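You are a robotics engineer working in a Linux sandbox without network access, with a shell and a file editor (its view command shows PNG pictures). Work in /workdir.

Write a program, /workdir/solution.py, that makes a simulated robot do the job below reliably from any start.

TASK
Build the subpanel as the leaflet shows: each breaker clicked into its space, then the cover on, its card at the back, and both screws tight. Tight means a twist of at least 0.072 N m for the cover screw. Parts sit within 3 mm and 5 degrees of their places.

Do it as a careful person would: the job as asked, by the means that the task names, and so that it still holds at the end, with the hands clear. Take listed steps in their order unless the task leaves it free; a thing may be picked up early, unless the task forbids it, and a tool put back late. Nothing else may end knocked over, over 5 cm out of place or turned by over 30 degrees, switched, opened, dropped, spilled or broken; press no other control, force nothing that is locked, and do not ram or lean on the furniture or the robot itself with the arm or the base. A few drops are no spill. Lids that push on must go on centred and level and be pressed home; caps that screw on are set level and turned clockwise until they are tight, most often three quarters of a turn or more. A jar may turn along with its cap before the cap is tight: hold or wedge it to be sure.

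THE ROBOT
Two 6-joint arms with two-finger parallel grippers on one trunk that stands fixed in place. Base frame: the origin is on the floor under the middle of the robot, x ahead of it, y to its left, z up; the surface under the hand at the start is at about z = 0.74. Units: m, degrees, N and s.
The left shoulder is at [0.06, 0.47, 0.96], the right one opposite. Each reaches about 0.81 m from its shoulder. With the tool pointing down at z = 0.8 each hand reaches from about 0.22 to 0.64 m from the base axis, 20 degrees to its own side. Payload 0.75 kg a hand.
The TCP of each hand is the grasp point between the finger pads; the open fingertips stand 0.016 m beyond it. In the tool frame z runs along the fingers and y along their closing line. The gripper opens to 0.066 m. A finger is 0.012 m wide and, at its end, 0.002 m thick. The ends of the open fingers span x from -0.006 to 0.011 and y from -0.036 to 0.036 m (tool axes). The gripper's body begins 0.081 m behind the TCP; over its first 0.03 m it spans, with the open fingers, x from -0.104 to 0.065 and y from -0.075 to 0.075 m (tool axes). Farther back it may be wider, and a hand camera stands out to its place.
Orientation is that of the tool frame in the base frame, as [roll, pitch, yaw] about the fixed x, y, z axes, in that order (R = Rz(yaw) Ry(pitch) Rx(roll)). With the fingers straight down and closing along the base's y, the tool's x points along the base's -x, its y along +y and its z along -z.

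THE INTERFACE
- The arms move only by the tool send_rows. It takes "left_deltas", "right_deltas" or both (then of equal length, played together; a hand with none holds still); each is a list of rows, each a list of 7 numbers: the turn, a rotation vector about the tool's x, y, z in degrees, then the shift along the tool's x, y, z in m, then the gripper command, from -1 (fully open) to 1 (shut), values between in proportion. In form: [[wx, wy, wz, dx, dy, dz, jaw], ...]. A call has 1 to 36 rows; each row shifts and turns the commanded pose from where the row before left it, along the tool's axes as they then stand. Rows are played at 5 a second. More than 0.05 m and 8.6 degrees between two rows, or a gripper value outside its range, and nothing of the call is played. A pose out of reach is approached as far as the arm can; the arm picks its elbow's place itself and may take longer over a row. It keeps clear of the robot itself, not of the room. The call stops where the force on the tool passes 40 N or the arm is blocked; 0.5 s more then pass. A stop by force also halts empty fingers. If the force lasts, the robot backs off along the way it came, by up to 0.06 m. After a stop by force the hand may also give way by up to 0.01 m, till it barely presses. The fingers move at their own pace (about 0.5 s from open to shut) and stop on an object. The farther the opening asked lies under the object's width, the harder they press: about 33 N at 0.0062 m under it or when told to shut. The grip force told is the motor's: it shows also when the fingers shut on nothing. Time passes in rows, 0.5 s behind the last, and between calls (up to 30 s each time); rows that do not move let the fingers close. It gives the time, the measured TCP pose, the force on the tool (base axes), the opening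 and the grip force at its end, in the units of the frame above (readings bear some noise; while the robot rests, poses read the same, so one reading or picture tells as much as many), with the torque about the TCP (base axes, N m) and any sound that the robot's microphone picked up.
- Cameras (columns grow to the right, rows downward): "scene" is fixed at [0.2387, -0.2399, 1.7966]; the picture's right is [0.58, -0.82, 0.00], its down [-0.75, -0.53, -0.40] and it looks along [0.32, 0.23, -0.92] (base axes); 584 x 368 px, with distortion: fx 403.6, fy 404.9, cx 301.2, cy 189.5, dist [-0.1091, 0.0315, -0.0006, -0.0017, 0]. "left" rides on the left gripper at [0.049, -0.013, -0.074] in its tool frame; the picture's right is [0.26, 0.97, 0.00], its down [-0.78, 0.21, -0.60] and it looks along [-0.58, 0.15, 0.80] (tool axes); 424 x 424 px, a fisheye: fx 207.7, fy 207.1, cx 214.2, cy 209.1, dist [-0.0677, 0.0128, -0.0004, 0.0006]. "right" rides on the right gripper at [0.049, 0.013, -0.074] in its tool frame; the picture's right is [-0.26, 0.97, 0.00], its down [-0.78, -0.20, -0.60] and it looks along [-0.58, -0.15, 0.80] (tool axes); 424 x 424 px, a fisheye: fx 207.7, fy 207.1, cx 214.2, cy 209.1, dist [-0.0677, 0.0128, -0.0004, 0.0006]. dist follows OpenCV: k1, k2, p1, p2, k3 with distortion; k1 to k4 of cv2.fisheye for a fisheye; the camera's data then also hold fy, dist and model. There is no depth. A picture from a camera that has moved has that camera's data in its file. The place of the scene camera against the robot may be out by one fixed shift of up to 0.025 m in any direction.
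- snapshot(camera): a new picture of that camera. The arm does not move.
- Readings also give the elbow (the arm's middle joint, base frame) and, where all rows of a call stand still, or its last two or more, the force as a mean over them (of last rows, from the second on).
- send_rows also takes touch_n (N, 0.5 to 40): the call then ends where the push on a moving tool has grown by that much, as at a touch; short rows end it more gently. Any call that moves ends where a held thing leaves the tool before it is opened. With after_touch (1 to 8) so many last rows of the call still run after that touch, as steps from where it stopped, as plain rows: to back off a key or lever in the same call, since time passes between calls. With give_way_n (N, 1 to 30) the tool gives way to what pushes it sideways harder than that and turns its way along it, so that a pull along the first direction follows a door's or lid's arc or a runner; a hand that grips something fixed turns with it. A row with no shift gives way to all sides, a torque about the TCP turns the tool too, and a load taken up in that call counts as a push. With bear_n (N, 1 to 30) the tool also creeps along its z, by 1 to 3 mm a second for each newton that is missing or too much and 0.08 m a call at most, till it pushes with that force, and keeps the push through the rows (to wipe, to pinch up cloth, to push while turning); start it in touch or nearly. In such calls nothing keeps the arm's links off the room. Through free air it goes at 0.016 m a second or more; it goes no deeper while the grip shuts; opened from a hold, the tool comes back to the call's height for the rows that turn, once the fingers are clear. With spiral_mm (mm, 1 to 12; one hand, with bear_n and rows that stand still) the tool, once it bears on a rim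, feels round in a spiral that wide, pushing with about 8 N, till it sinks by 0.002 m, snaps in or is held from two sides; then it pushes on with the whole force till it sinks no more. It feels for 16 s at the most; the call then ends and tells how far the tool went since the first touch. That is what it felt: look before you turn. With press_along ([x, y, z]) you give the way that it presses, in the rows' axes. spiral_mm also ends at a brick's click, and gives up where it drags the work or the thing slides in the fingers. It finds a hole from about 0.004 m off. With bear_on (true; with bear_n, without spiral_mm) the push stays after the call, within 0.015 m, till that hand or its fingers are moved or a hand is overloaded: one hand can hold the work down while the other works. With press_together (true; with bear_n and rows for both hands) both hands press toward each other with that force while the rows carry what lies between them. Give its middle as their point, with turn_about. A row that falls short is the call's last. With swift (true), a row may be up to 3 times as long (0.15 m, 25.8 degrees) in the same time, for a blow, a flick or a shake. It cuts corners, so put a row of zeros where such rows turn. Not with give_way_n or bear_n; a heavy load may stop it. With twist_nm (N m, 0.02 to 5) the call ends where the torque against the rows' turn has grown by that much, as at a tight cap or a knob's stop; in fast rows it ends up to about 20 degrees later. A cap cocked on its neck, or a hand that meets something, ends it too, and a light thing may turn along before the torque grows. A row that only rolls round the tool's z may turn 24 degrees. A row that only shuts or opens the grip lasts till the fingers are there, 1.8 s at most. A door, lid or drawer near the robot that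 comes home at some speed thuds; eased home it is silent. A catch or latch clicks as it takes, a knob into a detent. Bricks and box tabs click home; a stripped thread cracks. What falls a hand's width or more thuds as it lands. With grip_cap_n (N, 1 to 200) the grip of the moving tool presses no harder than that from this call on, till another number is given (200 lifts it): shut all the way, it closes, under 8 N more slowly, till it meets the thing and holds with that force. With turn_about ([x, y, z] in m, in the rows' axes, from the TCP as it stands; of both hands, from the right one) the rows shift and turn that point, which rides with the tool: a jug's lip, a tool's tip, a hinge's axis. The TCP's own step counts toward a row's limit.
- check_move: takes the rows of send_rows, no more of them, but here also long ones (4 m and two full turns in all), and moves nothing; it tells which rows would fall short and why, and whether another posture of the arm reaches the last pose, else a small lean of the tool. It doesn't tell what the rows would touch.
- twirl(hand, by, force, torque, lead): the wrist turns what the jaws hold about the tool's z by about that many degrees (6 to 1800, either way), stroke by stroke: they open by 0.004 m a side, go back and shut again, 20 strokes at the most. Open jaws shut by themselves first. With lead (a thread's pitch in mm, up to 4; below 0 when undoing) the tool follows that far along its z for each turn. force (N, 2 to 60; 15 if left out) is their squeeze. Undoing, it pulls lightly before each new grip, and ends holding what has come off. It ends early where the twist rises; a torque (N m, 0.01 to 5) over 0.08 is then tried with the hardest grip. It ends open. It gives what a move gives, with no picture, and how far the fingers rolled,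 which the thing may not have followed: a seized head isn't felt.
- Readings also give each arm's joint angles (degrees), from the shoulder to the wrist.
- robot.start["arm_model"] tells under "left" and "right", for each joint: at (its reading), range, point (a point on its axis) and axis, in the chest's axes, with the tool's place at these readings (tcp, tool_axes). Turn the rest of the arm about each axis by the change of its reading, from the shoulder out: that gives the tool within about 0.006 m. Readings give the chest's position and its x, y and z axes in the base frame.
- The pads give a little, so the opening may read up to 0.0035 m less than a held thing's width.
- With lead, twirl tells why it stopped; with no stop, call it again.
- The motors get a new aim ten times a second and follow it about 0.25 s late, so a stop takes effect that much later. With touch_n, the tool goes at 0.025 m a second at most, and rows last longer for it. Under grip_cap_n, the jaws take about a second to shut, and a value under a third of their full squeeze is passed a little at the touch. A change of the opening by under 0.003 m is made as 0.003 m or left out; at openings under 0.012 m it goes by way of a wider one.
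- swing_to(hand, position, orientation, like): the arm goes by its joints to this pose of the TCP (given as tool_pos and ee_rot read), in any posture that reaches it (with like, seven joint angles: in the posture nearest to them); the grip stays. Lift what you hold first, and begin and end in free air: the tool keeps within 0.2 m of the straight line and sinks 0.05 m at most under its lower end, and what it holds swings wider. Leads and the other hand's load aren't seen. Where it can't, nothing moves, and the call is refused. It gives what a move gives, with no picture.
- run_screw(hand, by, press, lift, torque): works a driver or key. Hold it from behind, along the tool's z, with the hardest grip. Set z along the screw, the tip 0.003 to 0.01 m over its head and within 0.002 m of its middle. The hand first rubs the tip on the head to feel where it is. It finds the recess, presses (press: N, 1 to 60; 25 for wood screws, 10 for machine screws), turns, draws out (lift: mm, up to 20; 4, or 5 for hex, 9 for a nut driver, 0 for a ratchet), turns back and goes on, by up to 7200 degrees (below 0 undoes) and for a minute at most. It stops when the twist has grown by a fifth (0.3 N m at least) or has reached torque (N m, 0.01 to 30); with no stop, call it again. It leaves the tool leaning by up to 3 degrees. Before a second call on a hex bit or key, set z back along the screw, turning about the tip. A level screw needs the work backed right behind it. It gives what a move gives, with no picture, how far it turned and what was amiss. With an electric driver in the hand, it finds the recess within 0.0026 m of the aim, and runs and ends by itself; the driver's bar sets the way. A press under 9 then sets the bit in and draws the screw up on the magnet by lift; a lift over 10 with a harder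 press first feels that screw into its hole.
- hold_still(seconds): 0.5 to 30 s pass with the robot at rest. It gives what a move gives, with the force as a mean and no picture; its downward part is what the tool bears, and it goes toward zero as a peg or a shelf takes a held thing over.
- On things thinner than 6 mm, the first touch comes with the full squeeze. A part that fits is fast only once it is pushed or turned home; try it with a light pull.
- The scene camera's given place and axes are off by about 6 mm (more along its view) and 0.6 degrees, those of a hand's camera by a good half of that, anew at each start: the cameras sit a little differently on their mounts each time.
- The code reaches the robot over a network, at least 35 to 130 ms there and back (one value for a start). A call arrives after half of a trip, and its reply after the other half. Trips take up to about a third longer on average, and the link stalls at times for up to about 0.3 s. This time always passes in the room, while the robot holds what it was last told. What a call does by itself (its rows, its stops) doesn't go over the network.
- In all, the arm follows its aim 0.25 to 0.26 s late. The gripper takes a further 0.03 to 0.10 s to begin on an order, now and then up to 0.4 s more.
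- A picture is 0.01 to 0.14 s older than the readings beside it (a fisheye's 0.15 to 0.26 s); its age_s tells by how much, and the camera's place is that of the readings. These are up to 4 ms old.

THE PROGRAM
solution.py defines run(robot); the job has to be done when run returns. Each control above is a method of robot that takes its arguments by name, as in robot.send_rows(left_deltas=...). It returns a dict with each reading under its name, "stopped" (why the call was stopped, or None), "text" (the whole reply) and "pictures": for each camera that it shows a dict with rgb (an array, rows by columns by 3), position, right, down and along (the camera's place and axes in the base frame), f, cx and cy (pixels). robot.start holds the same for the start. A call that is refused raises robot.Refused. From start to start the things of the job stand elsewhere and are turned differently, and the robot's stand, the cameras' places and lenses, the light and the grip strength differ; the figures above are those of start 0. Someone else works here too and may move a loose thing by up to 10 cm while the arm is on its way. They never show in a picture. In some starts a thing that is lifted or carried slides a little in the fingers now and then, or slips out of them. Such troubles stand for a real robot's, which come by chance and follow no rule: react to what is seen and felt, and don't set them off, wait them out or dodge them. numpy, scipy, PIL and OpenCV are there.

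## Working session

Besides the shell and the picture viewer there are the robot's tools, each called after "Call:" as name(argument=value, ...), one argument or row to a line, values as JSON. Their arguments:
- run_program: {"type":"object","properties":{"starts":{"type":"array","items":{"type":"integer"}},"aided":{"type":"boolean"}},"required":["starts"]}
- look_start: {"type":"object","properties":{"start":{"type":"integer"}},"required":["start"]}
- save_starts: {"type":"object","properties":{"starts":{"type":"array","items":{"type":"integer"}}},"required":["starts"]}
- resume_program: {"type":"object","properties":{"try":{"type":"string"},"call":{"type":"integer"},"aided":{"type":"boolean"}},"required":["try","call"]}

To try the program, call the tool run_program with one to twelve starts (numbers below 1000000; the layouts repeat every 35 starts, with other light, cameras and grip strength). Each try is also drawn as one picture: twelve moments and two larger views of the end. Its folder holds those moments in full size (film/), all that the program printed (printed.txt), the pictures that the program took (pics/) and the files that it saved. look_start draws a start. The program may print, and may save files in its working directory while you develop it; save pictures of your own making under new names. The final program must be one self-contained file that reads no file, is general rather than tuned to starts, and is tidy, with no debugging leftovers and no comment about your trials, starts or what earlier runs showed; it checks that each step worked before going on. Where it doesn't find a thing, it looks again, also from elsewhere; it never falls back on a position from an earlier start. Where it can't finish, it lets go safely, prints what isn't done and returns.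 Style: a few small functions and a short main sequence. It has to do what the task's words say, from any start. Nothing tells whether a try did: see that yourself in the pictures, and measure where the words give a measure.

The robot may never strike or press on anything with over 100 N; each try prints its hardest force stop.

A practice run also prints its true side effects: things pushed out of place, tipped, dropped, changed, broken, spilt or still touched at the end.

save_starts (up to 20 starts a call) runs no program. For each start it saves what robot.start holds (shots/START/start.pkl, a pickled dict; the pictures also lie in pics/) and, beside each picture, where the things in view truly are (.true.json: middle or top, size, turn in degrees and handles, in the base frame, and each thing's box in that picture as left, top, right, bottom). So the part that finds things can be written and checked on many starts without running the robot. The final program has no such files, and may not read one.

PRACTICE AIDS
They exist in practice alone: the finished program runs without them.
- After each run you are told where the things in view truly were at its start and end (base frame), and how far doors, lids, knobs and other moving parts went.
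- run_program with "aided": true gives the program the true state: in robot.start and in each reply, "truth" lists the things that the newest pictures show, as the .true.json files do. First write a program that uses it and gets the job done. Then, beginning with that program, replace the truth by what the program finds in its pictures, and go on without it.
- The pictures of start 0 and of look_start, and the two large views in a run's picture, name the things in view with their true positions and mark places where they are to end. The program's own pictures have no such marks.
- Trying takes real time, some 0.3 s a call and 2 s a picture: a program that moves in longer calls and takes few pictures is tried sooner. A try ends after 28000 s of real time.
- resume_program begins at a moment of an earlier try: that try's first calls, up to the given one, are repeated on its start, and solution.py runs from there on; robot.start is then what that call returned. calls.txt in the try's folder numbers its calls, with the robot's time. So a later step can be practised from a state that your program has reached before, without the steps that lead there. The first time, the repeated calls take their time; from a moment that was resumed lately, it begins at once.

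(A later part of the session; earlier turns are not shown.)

```bash
cd /workdir; cat src/a_geom.py src/b_arm.py
```

```text
import collections
import contextlib
import copy
import functools
import itertools

import cv2
import numpy as np
from scipy.spatial import ConvexHull
from scipy.spatial.transform import Rotation

inv, norm = np.linalg.inv, np.linalg.norm
X, Y, Z = np.eye(3)
BENCH = 0.74
HANDS = ("left", "right")


# ---------------------------------------------------------------- frames

def rot(axis, degrees):
    x, y, z = axis
    c, s = np.cos(np.radians(degrees)), np.sin(np.radians(degrees))
    cross = np.array([[0, -z, y], [z, 0, -x], [-y, x, 0]])
    return np.eye(3) + s * cross + (1 - c) * cross @ cross


def turn(vector):
    """The rotation for a rotation vector in degrees."""
    angle = norm(vector)
    return rot(np.asarray(vector) / angle, angle) if angle > 1e-9 else np.eye(3)


def rotvec(R):
    return Rotation.from_matrix(R[:3, :3]).as_rotvec(degrees=True)


def frame(R=np.eye(3), p=(0, 0, 0)):
    M = np.eye(4)
    M[:3, :3], M[:3, 3] = R, p
    return M


def shift(x, y, z):
    return frame(p=(x, y, z))


def apply(M, points):
    return np.asarray(points) @ M[:3, :3].T + M[:3, 3]


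def unit(v):
    return v / norm(v, axis=-1, keepdims=True)


def wrap(degrees):
    return (degrees + 180) % 360 - 180


def heading(v):
    return np.degrees(np.arctan2(v[1], v[0]))


def gap(A, B):
    """Shift (m) and turn (degrees) that take frame A to frame B, in base axes."""
    return np.r_[B[:3, 3] - A[:3, 3], rotvec(B[:3, :3] @ A[:3, :3].T)]


def lifted(M, height):
    return shift(0, 0, height) @ M


def levelled(M, height):
    return frame(rot(Z, heading(M[:3, 0])), [*M[:2, 3], height])


def nudged(M, step):
    return frame(turn(step[3:]) @ M[:3, :3], M[:3, 3] + step[:3])


# ---------------------------------------------------------------- arm kinematics

SHOULDER = {"left": np.array([0.06, 0.47, 0.96]), "right": np.array([0.06, -0.47, 0.96])}
UPPER, FORE, WRIST = np.array([0.0595, 0, 0.3]), 0.3, 0.1997
DOWN = np.diag([-1.0, 1.0, -1.0])


def links(hand, q):
    """Elbow, wrist and tool frame for six joint angles."""
    R = rot(Z, q[0]) @ rot(Y, q[1])
    elbow = SHOULDER[hand] + R @ UPPER
    R = R @ rot(Y, q[2])
    wrist = elbow + FORE * R[:, 2]
    R = R @ rot(Z, q[3]) @ rot(Y, q[4]) @ rot(Z, q[5])
    return elbow, wrist, frame(R, wrist + WRIST * R[:, 2])


def forward(hand, q):
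    return links(hand, q)[2]


def stretch(hand, M):
    return norm(M[:3, 3] - WRIST * M[:3, 2] - SHOULDER[hand])


def inverse(hand, M):
    """Joint angles for a tool frame, elbow up and wrist bent downward."""
    w = M[:3, 3] - WRIST * M[:3, 2] - SHOULDER[hand]
    upper, offset = norm(UPPER), np.arctan2(UPPER[0], UPPER[2])
    bend = np.arccos(np.clip((w @ w - upper ** 2 - FORE ** 2) / (2 * upper * FORE), -1, 1))
    lift = np.arctan2(norm(w[:2]), w[2]) - np.arctan2(FORE * np.sin(bend), upper + FORE * np.cos(bend))
    q = np.array([heading(w), np.degrees(lift - offset), np.degrees(bend + offset)])
    R = (rot(Z, q[0]) @ rot(Y, q[1] + q[2])).T @ M[:3, :3]
    return np.r_[q, heading(R[:, 2]), np.degrees(np.arccos(np.clip(R[2, 2], -1, 1))),
                 heading([-R[2, 0], R[2, 1]])]


def pointing(hand, p, lean=0, side=0, roll=0):
    """A tool frame at p that points down, leaning away from the shoulder and sideways."""
    away = heading(np.asarray(p) - SHOULDER[hand])
    return frame(rot(Z, away) @ rot(Y, -lean) @ rot(X, side) @ DOWN @ rot(Z, roll), p)


# ---------------------------------------------------------------- pictures

class View:
    """A hand camera's picture with the camera's frame (x right, y down, z along the view)."""

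    def __init__(self, picture, hand, q, opening):
        self.rgb, self.hand, self.q, self.opening = picture["rgb"], hand, q, opening
        self.focal = np.array([picture["f"], picture["fy"]])
        self.centre = np.array([picture["cx"], picture["cy"]])
        self.dist = picture["dist"]
        self.camera = self.tool = None

    def tones(self):
        """The picture's tones, balanced so that its wood looks as usual."""
        wood = self.rgb[wooden(self.rgb)]
        usual = wood[wood.sum(1) >= np.median(wood.sum(1))] if len(wood) > 2000 else [PAINTS["wood"]]
        return tone(self.rgb * (PAINTS["wood"] / np.median(usual, axis=0)))

    def clear(self):
        """Where the picture shows the room and not the hand."""
        rays = self.rays(np.stack(np.meshgrid(*[np.arange(1.5, n, 4) for n in self.rgb.shape[1::-1]]), -1))
        clear = trace(self, rays.reshape(-1, 3), [])[1].reshape(rays.shape[:2]) != HIDDEN
        return cv2.resize(cv2.erode(clear.astype(np.uint8), np.ones((3, 3))), self.rgb.shape[1::-1])

    def metal(self):
        """How much less warm than the wood around it each pixel is, from 0 to 1."""
        rgb = cv2.GaussianBlur(self.rgb, (0, 0), 0.6).astype(np.float32)
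        warmth = (rgb[..., 0] - rgb[..., 2]) / (rgb.sum(-1) + 10)
        usual = cv2.medianBlur(np.uint8(np.clip(warmth * 500, 10, 255)), 41) / 500
        return np.float32(np.clip((0.85 - warmth / usual) / 0.5, 0, 1))

    def bent(self, angle):
        k, a2 = self.dist, angle * angle
        return 1 + a2 * (k[0] + a2 * (k[1] + a2 * (k[2] + a2 * k[3])))

    def pixels(self, points):
        c = (points - self.camera[:3, 3]) @ self.camera[:3, :3]
        r = np.hypot(c[..., 0], c[..., 1]) + 1e-12
        angle = np.arctan2(r, c[..., 2])
        scale = angle * self.bent(np.minimum(angle, 1.5)) / r
        return c[..., :2] * scale[..., None] * self.focal + self.centre

    def rays(self, pixels):
        xy = (pixels - self.centre) / self.focal
        r = angle = norm(xy, axis=-1, keepdims=True) + 1e-12
        for _ in range(8):
            angle = r / self.bent(angle)
        return np.concatenate([xy / r * np.sin(angle), np.cos(angle)], -1) @ self.camera[:3, :3].T

    def on_plane(self, pixels, height):
        d = self.rays(pixels)
        return self.camera[:3, 3] + d * (height - self.camera[2, 3]) / np.minimum(d[..., 2:], -1e-3)


def camera_frame(picture):
    axes = np.array([picture["right"], picture["down"], picture["along"]]).T
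    return frame(Rotation.from_matrix(axes).as_matrix(), picture["position"])


def sample(image, pixels, method=cv2.INTER_LINEAR):
    uv = np.asarray(pixels, np.float32)
    values = cv2.remap(image, uv.reshape(-1, uv.shape[-2] if uv.ndim > 2 else 1, 2), None, method)
    return values.reshape(uv.shape[:-1] + image.shape[2:])


def grid(x0, x1, y0, y1, cell, height=BENCH):
    x, y = np.meshgrid(np.arange(x0, x1, cell), np.arange(y0, y1, cell), indexing="ij")
    return np.stack([x, y, np.full_like(x, height)], -1)



# ---------------------------------------------------------------- arm control

OPEN = 0.066
POSE_WEIGHT = np.array([1000, 1000, 700, 0.5, 0.5, 0.6])
JOINT_SETS = np.array(list(itertools.product((0.0, 1.0), repeat=6)))[1:]
COMPLIANCE = np.array([0.3, 0.16, 0.14, 1.0, 1.0, 1.0])
JOINT_JUMP = np.array([0.06, 0.12, 0.14, 0.17, 0.25, 0.2])


def read_pose(reply, hand):
    angles = Rotation.from_euler("xyz", reply[hand + "_ee_rot"], degrees=True)
    return frame(angles.as_matrix(), reply[hand + "_tool_pos"])


def read_joints(reply, hand):
    return inverse(hand, read_pose(reply, hand))


def lag(hand, q, side, load):
    """How far a joint's command has to lead it, against gravity and friction, when it turns to that side."""
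    elbow, wrist, tool = links(hand, q)
    out = rot(Z, q[0])[:, 0]
    masses = np.array([0.3 * SHOULDER[hand] + 0.7 * elbow, 0.45 * elbow + 0.55 * wrist,
                       wrist + 0.075 * tool[:3, 2]]) @ out
    shoulder = np.array([7.5, 7.5, 7.5 + 2 * load]) @ (masses - SHOULDER[hand] @ out)
    forearm = 7.5 * np.sum(masses[1:] - elbow @ out)
    sag = np.array([0, -0.18 * shoulder, -0.12 * forearm, 0, 0, 0])
    return sag + side * np.array([0.2, 0.54 + 0.085 * abs(shoulder), 0.48, 0.26, 0.28, 0.24])


def between(A, B, step=0.01, degrees=3):
    """Frames on the straight way from A to B."""
    way = gap(A, B)
    count = int(max(norm(way[:3]) / step, norm(way[3:]) / degrees)) + 1
    return [nudged(A, way * k / count) for k in range(1, count + 1)]


class Arm:
    """One arm: `tool` is its true tool frame, `q` its joints as read and `command` what its motors were told."""

    def __init__(self, robot, hand):
        self.robot, self.hand, self.jaw, self.load, self.snaps, self.holding = robot, hand, -1.0, 0.0, 0, None
        self.mount = inv(read_pose(robot.start, hand)) @ camera_frame(robot.start["pictures"][hand])
        self.error, self.bias, self.side = np.zeros(12), np.zeros(6), np.ones(6)
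        self.read(robot.start)
        self.command, self.unsure, self.parked, self.blocked = self.q, True, False, []

    def read(self, reply):
        self.reply = reply
        self.snaps += "snap" in reply["text"]
        self.q = read_joints(reply, self.hand)
        self.opening = reply[self.hand + "_width"]
        self.force = np.array(reply[self.hand + "_contact_force"])
        self.twist = -read_pose(reply, self.hand)[:3, 2] @ reply[self.hand + "_torque"]

    @property
    def tool(self):
        return forward(self.hand, self.q + self.error[:6])

    def joints_for(self, M):
        return inverse(self.hand, M) - self.error[:6]

    def sync(self):
        """Sets the command outright, after a call that has changed it by an unknown amount."""
        self.command, self.unsure = self.q + lag(self.hand, self.q, self.side, self.load) + self.bias, False
        M = forward(self.hand, self.command)
        angles = Rotation.from_matrix(M[:3, :3]).as_euler("xyz", degrees=True)
        mirror = [-1, 1, 1, 1, -1, 1, -1] if self.hand == "left" else 1
        self.read(self.robot.swing_to(hand=self.hand, position=M[:3, 3].tolist(), orientation=angles.tolist(),
                                      like=(np.insert(self.command, 2, 0) * mirror).tolist()))

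    def send(self, commands, **options):
        """Plays joint commands as rows; False if the call was stopped."""
        rows, last = [], forward(self.hand, self.command)
        for q in commands:
            for M in between(last, forward(self.hand, q), 0.048, 8.4):
                step, last = inv(last) @ M, M
                rows.append((np.r_[rotvec(step), step[:3, 3], self.jaw].tolist(), M))
        for first in range(0, len(rows), 36):
            steps, frames = zip(*rows[first:first + 36])
            self.read(self.robot.send_rows(**{self.hand + "_deltas": list(steps)}, **options))
            self.command = inverse(self.hand, frames[-1])
            if self.reply["stopped"] or "out of reach" in self.reply["text"]:
                self.command = self.q + lag(self.hand, self.q, self.side, self.load) + self.bias
                self.unsure = True
                return False
        return True

    def follow(self, path, extra=0.0, free=True, **options):
        """Takes the joints along a path. In free air it also learns what is left of their lag."""
        commands, at, run = [self.command], self.q.copy(), np.zeros(6)
        for q in path:
            moving = abs(q - at) > 0.04
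            side = np.where(moving, np.sign(q - at), self.side)
            run = run * (side == self.side) + moving * abs(q - at)
            at, self.side = np.where(moving, q, at), side
            commands.append(np.where(moving, q + lag(self.hand, q, side, self.load) + self.bias + extra, commands[-1]))
        done = self.send(commands[1:] + commands[-1:] * 2, **options)
        if done and free:
            self.bias += np.where(run > 0.5, 0.45, 0) * np.clip(at - self.q, -1, 1)
        return done

    def line(self, M, step=0.01, **options):
        return self.follow([self.joints_for(F) for F in between(self.tool, M, step, 300 * step)], **options)

    def jacobian(self, point=np.eye(4)):
        """The shift (m) and turn of a point on the tool for a degree of each joint."""
        moved = [forward(self.hand, self.q + self.error[:6] + step) for step in np.eye(6) * 0.01]
        return np.array([gap(self.tool @ point, M @ point) for M in moved]).T * 100

    def press(self, path, force):
        """Aims at tool frames one after the other while it leans on with a force."""
        torque, commands, last = np.degrees(force @ self.jacobian()[:3]), [], self.q
        for M in path:
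            q = self.joints_for(M)
            side = np.where(abs(q - last) > 0.1, np.sign(q - last), np.clip(torque, -1, 1))
            commands.append(q + lag(self.hand, q, side, self.load) + self.bias + COMPLIANCE * torque)
            last = q
        return self.send(commands + commands[-1:] * 2)

    def settle(self, M, within=0.8, tries=8, point=np.eye(4)):
        """Brings the tool to within so many mm of a frame, turning as few of the sticky joints as will do."""
        extra = np.zeros(6)
        for _ in range(tries):
            miss = gap(self.tool @ point, M @ point) * POSE_WEIGHT
            if norm(miss[:2]) < within and abs(miss[2]) < 1.5 * within and norm(miss[3:]) < max(0.8, within / 2):
                break
            J = self.jacobian(point) * POSE_WEIGHT[:, None]
            steps = np.linalg.pinv(J * JOINT_SETS[:, None, :]) @ miss
            cost = ((steps @ J.T - miss) ** 2).sum(1) + JOINT_SETS @ (JOINT_JUMP * norm(J, axis=0)) ** 2
            goal = self.q + steps[cost.argmin()]
            self.follow([goal], extra, free=False)
            extra += 0.6 * (goal - self.q) * JOINT_SETS[cost.argmin()]
        return norm(gap(self.tool, M)[:3]) * 1000

    def grip(self, opening, **options):
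        self.jaw = 1 - 2 * opening / OPEN
        self.send([self.command] * 2, **options)
        return self.opening

    def picture(self):
        return self.robot.snapshot(camera=self.hand)["pictures"][self.hand]

    def view(self, picture):
        view = View(picture, self.hand, inverse(self.hand, camera_frame(picture) @ inv(self.mount)), self.opening)
        posed(view, self.mount, self.error)
        return view

    def rest(self):
        self.send([self.command] * 3)

    def look(self):
        return self.view(self.picture())
```

```bash
cd /workdir; cat src/c_calib.py src/d_shapes.py src/e_fit.py
```

```text
# ---------------------------------------------------------------- calibration on the bench's grain

AREA = (0.22, 0.90, -0.72, 0.62)


def wooden(rgb):
    r, g, b = np.moveaxis(cv2.GaussianBlur(rgb, (0, 0), 1.0).astype(np.float32) + 1, -1, 0)
    return (r > 1.2 * b) & (g > 1.1 * b) & (r < 1.6 * g) & (r > 35)


def grain(view, cell):
    """The bench as this view shows it from above: fine contrast, and where that is bare wood."""
    points = grid(*AREA, cell).astype(np.float32)
    uv = view.pixels(points)
    rgb = sample(view.rgb, uv, cv2.INTER_CUBIC)
    away = points - view.camera[:3, 3]
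    near = np.hypot(away[..., 0], away[..., 1]) < -1.5 * away[..., 2]
    wood = cv2.morphologyEx(wooden(rgb).astype(np.uint8), cv2.MORPH_CLOSE, np.ones((5, 5)))
    wood &= near & (norm(uv - view.centre, axis=-1) < 203)
    wood = cv2.erode(wood, np.ones((7, 7))).astype(np.float32)
    grey = np.log(rgb.sum(-1, dtype=np.float32) + 20)
    smooth = cv2.GaussianBlur(grey * wood, (0, 0), 4) / (cv2.GaussianBlur(wood, (0, 0), 4) + 1e-3)
    return (cv2.GaussianBlur(grey, (0, 0), 0.8) - smooth) * wood, wood


def matched_patches(first, second, reach, step, half=18):
    """Yields a patch's cell in the first map, its cell in the second and the match's weight."""
    edge = half + reach
    both = cv2.blur(first[1] * second[1], (2 * half, 2 * half))
    for i, j in np.argwhere(both[edge:-edge:step, edge:-edge:step] > 0.8) * step + edge:
        score = cv2.matchTemplate(second[0][i - edge:i + edge + 1, j - edge:j + edge + 1],
                                  first[0][i - half:i + half + 1, j - half:j + half + 1],
                                  cv2.TM_CCORR_NORMED)
        a, b = np.unravel_index(score.argmax(), score.shape)
        if score[a, b] < 0.6 or min(a, b) == 0 or max(a, b) == 2 * reach:
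            continue
        n = score[a - 1:a + 2, b - 1:b + 2].astype(float)
        mixed = (n[0, 2] + n[2, 0] - n[2, 2] - n[0, 0]) / 4
        bend = np.array([[2 * n[1, 1] - n[2, 1] - n[0, 1], mixed], [mixed, 2 * n[1, 1] - n[1, 2] - n[1, 0]]])
        sharp, axes = np.linalg.eigh(bend)
        if sharp[0] > 1e-4:
            fine = np.linalg.solve(bend, [n[2, 1] - n[0, 1], n[1, 2] - n[1, 0]]) / 2
            if norm(fine) < 2:
                yield (i, j), fine + (i + a - reach, j + b - reach), (axes * np.sqrt(sharp / 0.1)).T


def grain_matches(views, cell, reach, step):
    """Pairs of rays, in their cameras' axes, that meet on the bench."""
    maps = [grain(view, cell) for view in views]
    found = []
    for i, j in itertools.combinations(range(len(views)), 2):
        for a, b, weight in matched_patches(maps[i], maps[j], reach, step):
            ends = [np.array([AREA[0] + u * cell, AREA[2] + v * cell, BENCH]) for u, v in (a, b)]
            found.append((i, j, apply(inv(views[i].camera), ends[0]), apply(inv(views[j].camera), ends[1]),
                          weight / cell))
    return [np.array(column) for column in zip(*found)]


def bench_hits(cameras, rays):
    """Where rays meet the bench, and how that moves with a camera's shift and turn."""
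    d = np.einsum("nij,nj->ni", cameras[:, :3, :3], rays)
    v = d * ((BENCH - cameras[:, 2, 3]) / d[:, 2])[:, None]
    slide = np.eye(3) - d[:, :, None] / d[:, 2, None, None] * Z
    swing = np.radians(np.cross(np.eye(3), v[:, None, :]).transpose(0, 2, 1))
    return (cameras[:, :3, 3] + v)[:, :2], np.concatenate([slide, slide @ swing], 2)[:, :2]


def posed(view, mount, error):
    """Sets a view's frames from six joint offsets and the mount's shift and turn."""
    view.tool = forward(view.hand, view.q + error[:6])
    view.camera = view.tool @ nudged(mount, error[6:])
    return view.camera


def fit_errors(views, mounts, errors, matches, spread):
    """Refines both arms' errors; each view may also stray a little on its own."""
    first, second, rays1, rays2, weight = matches
    count = 24 + 6 * len(views)
    expected = np.r_[np.tile([3.0] * 6 + [0.003] * 3 + [0.4] * 3, 2),
                     np.tile([0.0003] * 3 + [0.08] * 3, len(views))]
    x = np.r_[errors["left"], errors["right"], np.zeros(count - 24)]
    for tolerance in spread * np.array([10, 7, 5, 3, 2, 1.5, 1, 1, 1]):
        cameras, chain = [], np.zeros((len(views), 6, count))
        for n, view in enumerate(views):
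            at = 12 * HANDS.index(view.hand)
            camera = posed(view, mounts[view.hand], x[at:at + 12])
            for k, step in enumerate(np.eye(12) * 1e-4):
                chain[n, :, at + k] = gap(camera, posed(view, mounts[view.hand], x[at:at + 12] + step)) * 1e4
            chain[n, :, 24 + 6 * n:30 + 6 * n] = np.eye(6)
            cameras.append(nudged(camera, x[24 + 6 * n:30 + 6 * n]))
        cameras = np.array(cameras)
        (p1, move1), (p2, move2) = bench_hits(cameras[first], rays1), bench_hits(cameras[second], rays2)
        miss = np.einsum("nij,nj->ni", weight, p1 - p2)
        trust = 1 / (1 + (miss ** 2).sum(1) / tolerance ** 2) / tolerance
        J = (weight @ (move1 @ chain[first] - move2 @ chain[second]) * trust[:, None, None]).reshape(-1, count)
        x -= np.linalg.solve(J.T @ J + np.diag(expected ** -2.0),
                             J.T @ (miss * trust[:, None]).ravel() + x / expected ** 2)
    errors.update(left=x[:12], right=x[12:24])
    agreeing = norm(miss, axis=1) < 2 * spread
    return np.bincount(np.r_[first[agreeing], second[agreeing]], minlength=len(views))


def calibrate(views, mounts, errors):
    """Finds the joint offsets and camera mounts; returns each view's count of agreeing matches."""
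    for cell, reach, step, spread in ((0.002, 24, 16, 1), (0.002, 8, 16, 0.5), (0.00125, 4, 24, 0.4)):
        for view in views:
            posed(view, mounts[view.hand], errors[view.hand])
        support = fit_errors(views, mounts, errors, grain_matches(views, cell, reach, step), spread)
    for view in views:
        posed(view, mounts[view.hand], errors[view.hand])
    return support



# ---------------------------------------------------------------- shapes (sizes in mm; x to the back, y to the left)

PAINTS = {"wood": (190, 160, 110), "dark": (59, 57, 52), "white": (207, 200, 174), "steel": (145, 146, 137),
          "floor": (70, 65, 55), "black": (27, 24, 21), "metal": (105, 100, 90), "copper": (110, 65, 35),
          "orange": (209, 122, 63), "red": (170, 62, 54), "blue": (62, 95, 145), "yellow": (175, 132, 40),
          "green": (54, 109, 61), "pine": (200, 155, 95)}
PAINT = {name: number for number, name in enumerate(PAINTS)}
HIDDEN = len(PAINTS)
MURKY = [PAINT["dark"], PAINT["floor"], PAINT["black"]]


def block(paint, x, y, z):
    """A box; each extent is a pair of limits or a half size."""
    return paint, list(itertools.product(*[(-e, e) if np.isscalar(e) else e for e in (x, y, z)]))


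def rod(paint, radii, heights, y=0):
    angles = np.radians(np.arange(0, 360, 30))
    return paint, [(r * np.cos(a), y + r * np.sin(a), z) for a in angles for r, z in np.broadcast(radii, heights)]


class Solid:
    """A union of convex parts, with points along their edges."""

    def __init__(self, parts, spacing=3):
        self.parts, planes, points, tangents = parts, [], [], []
        for _, corners in parts:
            hull = ConvexHull(np.array(corners) / 1000)
            planes.append(np.unique(hull.equations.round(6) + 0.0, axis=0))
            for facet, (others, ends) in enumerate(zip(hull.neighbors, hull.simplices)):
                for k, other in enumerate(others):
                    if other > facet and hull.equations[facet, :3] @ hull.equations[other, :3] < 0.999:
                        a, b = hull.points[np.delete(ends, k)]
                        count = max(1, round(1000 * norm(b - a) / spacing))
                        points.append(a + (b - a) * (np.arange(count)[:, None] + 0.5) / count)
                        tangents.append(np.tile(unit(b - a), (count, 1)))
        self.planes = np.vstack(planes)
        self.starts = np.cumsum([0] + [len(p) for p in planes[:-1]])
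        self.paints = np.array([PAINT.get(paint, HIDDEN) for paint, _ in parts])
        self.corners = np.vstack([corners for _, corners in parts]) / 1000
        self.middle = (self.corners.min(0) + self.corners.max(0)) / 2
        self.half = self.corners.max(0) - self.middle
        self.radius = norm(self.corners - self.middle, axis=1).max()
        outside = self.distance(np.vstack(points)) > -1e-4
        self.points, self.tangents = np.vstack(points)[outside], np.vstack(tangents)[outside]
        mix = np.random.default_rng(0).dirichlet
        self.inner = np.vstack([mix(np.full(len(corners), 2 / len(corners)), 40) @ corners for _, corners in parts]) / 1000
        self.shell = np.vstack([self.corners, self.points[::max(1, round(12 / spacing))]])

    def distance(self, points):
        heights = points @ self.planes[:, :3].T + self.planes[:, 3]
        return np.maximum.reduceat(heights, self.starts, axis=1).min(1)

    def cast(self, origins, rays):
        """How far each ray goes till it hits, and the paint there."""
        speed = rays @ self.planes[:, :3].T + 1e-12
        t = -(origins @ self.planes[:, :3].T + self.planes[:, 3]) / speed
        enter = np.maximum.reduceat(np.where(speed < 0, t, 0), self.starts, axis=1)
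        leave = np.minimum.reduceat(np.where(speed > 0, t, np.inf), self.starts, axis=1)
        enter[enter >= leave] = np.inf
        return enter.min(1), self.paints[enter.argmin(1)]


def breaker_solid(colour):
    w = 25 if colour == "green" else 12.3
    return Solid([block("dark", 35.5, w - 2, (0, 14)), block("dark", 37.1, w, (14, 58.5)),
                  block("dark", 21.5, w - 0.2, (58.5, 70.6)), block("white", 20.6, w + 0.2, (23.5, 48.8)),
                  block(colour, (-16.7, -3.6), w - 3.5, (70.6, 81)), block(colour, (23.1, 36.7), w - 1.6, (57, 58.8))])


BOSS, RIM, SHEET = 122, 74, 11.5
SPACES = 25.4 * (3.5 - np.arange(8))
BOX = Solid([block("floor", 79, 134, (0, 3)), block("black", 40.3, 104, (3, 18.5))]
            + [block("steel", (77.2 * s, 79.7 * s), 134.5, (0, RIM)) for s in (1, -1)]
            + [block("steel", 79.7, (132 * s, 134.5 * s), (0, RIM)) for s in (1, -1)]
            + [rod("steel", 10.2, (RIM - 3, RIM), y=BOSS * s) for s in (1, -1)]
            + [rod("dark", 2, (RIM - 3, RIM + 0.1), y=BOSS * s) for s in (1, -1)]
            + [block("copper", (15.3, 30.2), (y - 2.3, y + 2.3), (17, 24)) for y in SPACES], 4)
COVER = Solid([block("steel", (23 * s, 83.2 * s), 138.4, (9.6, SHEET)) for s in (1, -1)]
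              + [block("steel", 24, (102.2 * s, 138.4 * s), (9.6, SHEET)) for s in (1, -1)]
              + [block("steel", (81.5 * s, 83.2 * s), 138.4, (0, 9.6)) for s in (1, -1)]
              + [block("steel", 83.2, (136.7 * s, 138.4 * s), (0, 9.6)) for s in (1, -1)]
              + [block("white", (29.9, 66.3), 102.2, (10, SHEET + 0.2)),
                 block("orange", (-66.3, -36.8), (-110, -50.4), (10, SHEET + 0.2)),
                 block("dark", (-54.9, -44.3), 21, (SHEET, 31.5))]
              + [block("dark", 3, (BOSS * s - 3, BOSS * s + 3), (10, SHEET + 0.1)) for s in (1, -1)], 4)
SCREW = Solid([rod("metal", 2, (0, 18.5)), rod("metal", 4.3, (18.5, 22))], 1)
SCREW_FILL = np.array([point for point in itertools.product(np.arange(-3.5, 4), np.arange(-3.5, 4), np.arange(1, 22, 2))
                       if np.hypot(*point[:2]) < (4.3 if point[2] > 18.5 else 2)]) / 1000
HOLDER = Solid([block("pine", 19, 40, (0, 19))] + [rod("dark", 2, (15, 19.1), y=20 * s) for s in (1, -1)])
DRIVER = Solid([rod("metal", 2.8, (-102, -11)), rod("orange", (8, 12.5, 11.5), (-11, -3, 14)),
                rod("dark", (11.5, 15, 15.7), (14, 38, 83)), rod("orange", (15.7, 15.5, 10), (83, 95, 102))], 5)
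LEAFLET = Solid([("white", [(x, y, z) for x, z in ((0, 0), (0, 3), (190, 265), (193, 0)) for y in (-210, 210)])], 10)
STAND = Solid([block("stand", (-100, 185), 700, (700, 860))], 40)
COLOURS = ("green", "red", "blue", "yellow")
SOLIDS = {"box": BOX, "cover": COVER, "driver": DRIVER, "leaflet": LEAFLET, "screw": SCREW,
          **{colour: breaker_solid(colour) for colour in COLOURS}}


def finger_parts(opening, grown=0.0):
    sections = ((16.5 + grown, 6, 2), (-50, 30, 24), (-75, 30, 24))
    return [("hand", [(3 + a * (half + grown), s * (opening / 2 + b), z) for z, half, thick in sections
                      for a in (1, -1) for b in (-grown, thick + grown)]) for s in (1, -1)]


@functools.lru_cache(None)
def fingers(opening):
    """What the fingers may hide, in the tool frame."""
    return Solid(finger_parts(opening, 1.5), 20)


@functools.lru_cache(None)
def hand_solid(opening):
    """The fingers as they are and the rest of the hand with 5 mm to spare, in the tool frame."""
    housing = [(x, y, z) for x, z in ((-110, -112), (-99, -87), (-70, -83), (-35, -90), (-35, -130), (-82, -142))
               for y in (-27, 27)]
    return Solid(finger_parts(opening) + [block("hand", (-40, 38), 80, (-130, -72)), ("hand", housing),
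                                          block("hand", (30, 70), 32, (-115, -70)),
                                          block("hand", 42, 42, (-240, -130))], 9)


class Thing:
    def __init__(self, name, solid, pose):
        self.name, self.solid, self.pose = name, solid, pose

    @property
    def middle(self):
        return apply(self.pose, self.solid.middle)

    @property
    def lowest(self):
        return (self.solid.corners @ self.pose[2, :3]).min() + self.pose[2, 3]

    def at(self, pose):
        return Thing(self.name, self.solid, pose)

    def room(self, others, enough=0.03):
        """The least distance to any of the others, up to `enough`."""
        for other in others:
            if norm(self.middle - other.middle) < self.solid.radius + other.solid.radius + enough:
                for a, b in ((self, other), (other, self)):
                    points = apply(inv(b.pose) @ a.pose, a.solid.shell)
                    points = points[(abs(points - b.solid.middle) < b.solid.half + enough).all(1)]
                    enough = min(enough, b.solid.distance(points).min()) if len(points) else enough
        return enough


def hand_at(M, opening):
    return Thing("hand", hand_solid(round(opening * 1000)), M)


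# ---------------------------------------------------------------- fitting shapes to pictures

TONE = np.array([[1 / 3, 1 / 3, 1 / 3], [2, 0, -2], [-1, 2, -1]], np.float32).T
ON_BENCH = np.array([0.02, 0.02, 0.0004, 0.3, 0.3, 20])
LYING = np.array([0.003, 0.003, 1e-5, 0.01, 0.01, 10])
IN_HAND = np.array([0.004, 0.0008, 0.004, 1, 8, 1])


def tone(rgb):
    """Log brightness and two log colour contrasts."""
    return np.log(np.asarray(rgb, np.float32) + 20) @ TONE


TONES = tone(list(PAINTS.values()) + [(0, 0, 0)])


def trace(view, rays, things):
    """Depth, paint and owner (-1: the bench) of what these rays of a view should meet."""
    eye = view.camera[:3, 3]
    depth = (BENCH - eye[2]) / np.minimum(rays[:, 2], -1e-3)
    x, y, _ = (eye + rays * depth[:, None]).T
    paint = np.where((x > 0.18) & (x < 1.1) & (y > -0.85) & (y < 0.75), PAINT["wood"], HIDDEN)
    owner = np.full(len(rays), -1)
    for number, thing in enumerate(things + [Thing("hand", fingers(round(view.opening * 1000)), view.tool)]):
        near = np.flatnonzero(norm(np.cross(rays, thing.middle - eye), axis=1) < thing.solid.radius)
        if len(near):
            t, hit = thing.solid.cast(apply(inv(thing.pose), eye), rays[near] @ thing.pose[:3, :3])
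            first = t < depth[near]
            depth[near[first]], paint[near[first]], owner[near[first]] = t[first], hit[first], number
    paint[(rays @ view.camera[:3, 2] < 0.53) | (rays @ view.tool[:3, 2] < 0.25)] = HIDDEN
    return depth, paint, owner


def outline(thing, view, others):
    """The thing's edge points where the paint changes in this view: points, normals in the picture, contrasts."""
    points, tangents = apply(thing.pose, thing.solid.points), thing.solid.tangents @ thing.pose[:3, :3].T
    away = points - view.camera[:3, 3]
    across = np.cross(unit(away), tangents)
    (d1, p1, o1), (d2, p2, o2) = (trace(view, unit(away + s * unit(across)), [thing] + others) for s in (1e-4, -1e-4))
    keep = (p1 != p2) & (np.maximum(p1, p2) < HIDDEN) & (abs(np.minimum(d1, d2) - norm(away, axis=1)) < 0.002)
    keep &= ((o1 == 0) | (o2 == 0)) & (norm(across, axis=1) > 0.3) & ~(np.isin(p1, MURKY) & np.isin(p2, MURKY))
    uv = view.pixels(points[keep])
    along = unit(view.pixels(points[keep] + 1e-4 * tangents[keep]) - uv)
    side = view.pixels(points[keep] + 1e-4 * across[keep]) - uv
    return points[keep], unit(side - along * (side * along).sum(1, keepdims=True)), (TONES[p1] - TONES[p2])[keep]


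def edge_strength(view, uv, normals, contrasts, offsets):
    """How much of the expected contrast shows at each offset along each normal."""
    steps = np.arange(offsets[0] - 3, offsets[-1] + 3.1, 0.5)
    profile = sample(view.tones, uv[:, None] + steps[:, None] * normals[:, None])
    profile = np.einsum("nkc,nc->nk", profile, contrasts) / ((contrasts ** 2).sum(1, keepdims=True) + 0.05)
    kernel = (steps[:, None] - offsets) * np.exp(-(steps[:, None] - offsets) ** 2 / 2)
    return np.clip(profile @ (2.6 * kernel / abs(kernel).sum(0)), 0, 1.5)


def refine(thing, views, others=(), loose=ON_BENCH, about=None, reach=(10, 4, 3)):
    """Moves a thing's pose till its edges lie on those in the views; gives the share of them that was found."""
    about = shift(*thing.middle) if about is None else about
    start, x, found = inv(about) @ thing.pose, np.zeros(6), np.zeros(1)
    others = [other for other in others if other is not thing]
    for pixels in reach:
        offsets, strength, J = np.arange(-pixels, pixels + 0.1, 0.5), [], []
        for view in views:
            points, normals, contrasts = outline(thing, view, others)
            if len(points) > 3:
                uv, own = view.pixels(points), apply(inv(thing.pose), points)
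                strength.append(edge_strength(view, uv, normals, contrasts, offsets))
                moved = [view.pixels(apply(about @ nudged(np.eye(4), x + d) @ start, own)) for d in np.eye(6) * 1e-4]
                J.append(((moved - uv) * normals).sum(2).T * 1e4)
        if not J:
            return 0.0
        strength, J, dx = np.vstack(strength) ** 2, np.vstack(J), np.zeros(6)
        for width in np.geomspace(pixels / 2, 1, 14):
            belief = strength * np.exp(-((offsets - (J @ dx)[:, None]) / width) ** 2 / 2)
            found = belief.sum(1) / (belief.sum(1) + 0.4)
            weighted = J.T * found * min(1, 60 / len(J)) / width ** 2 * 4
            dx = np.linalg.solve(weighted @ J + np.diag(loose ** -2.0),
                                 weighted @ (belief @ offsets / (belief.sum(1) + 1e-9)) - x / loose ** 2)
        x = x + dx
        thing.pose = about @ nudged(np.eye(4), x) @ start
    return found.mean()
```

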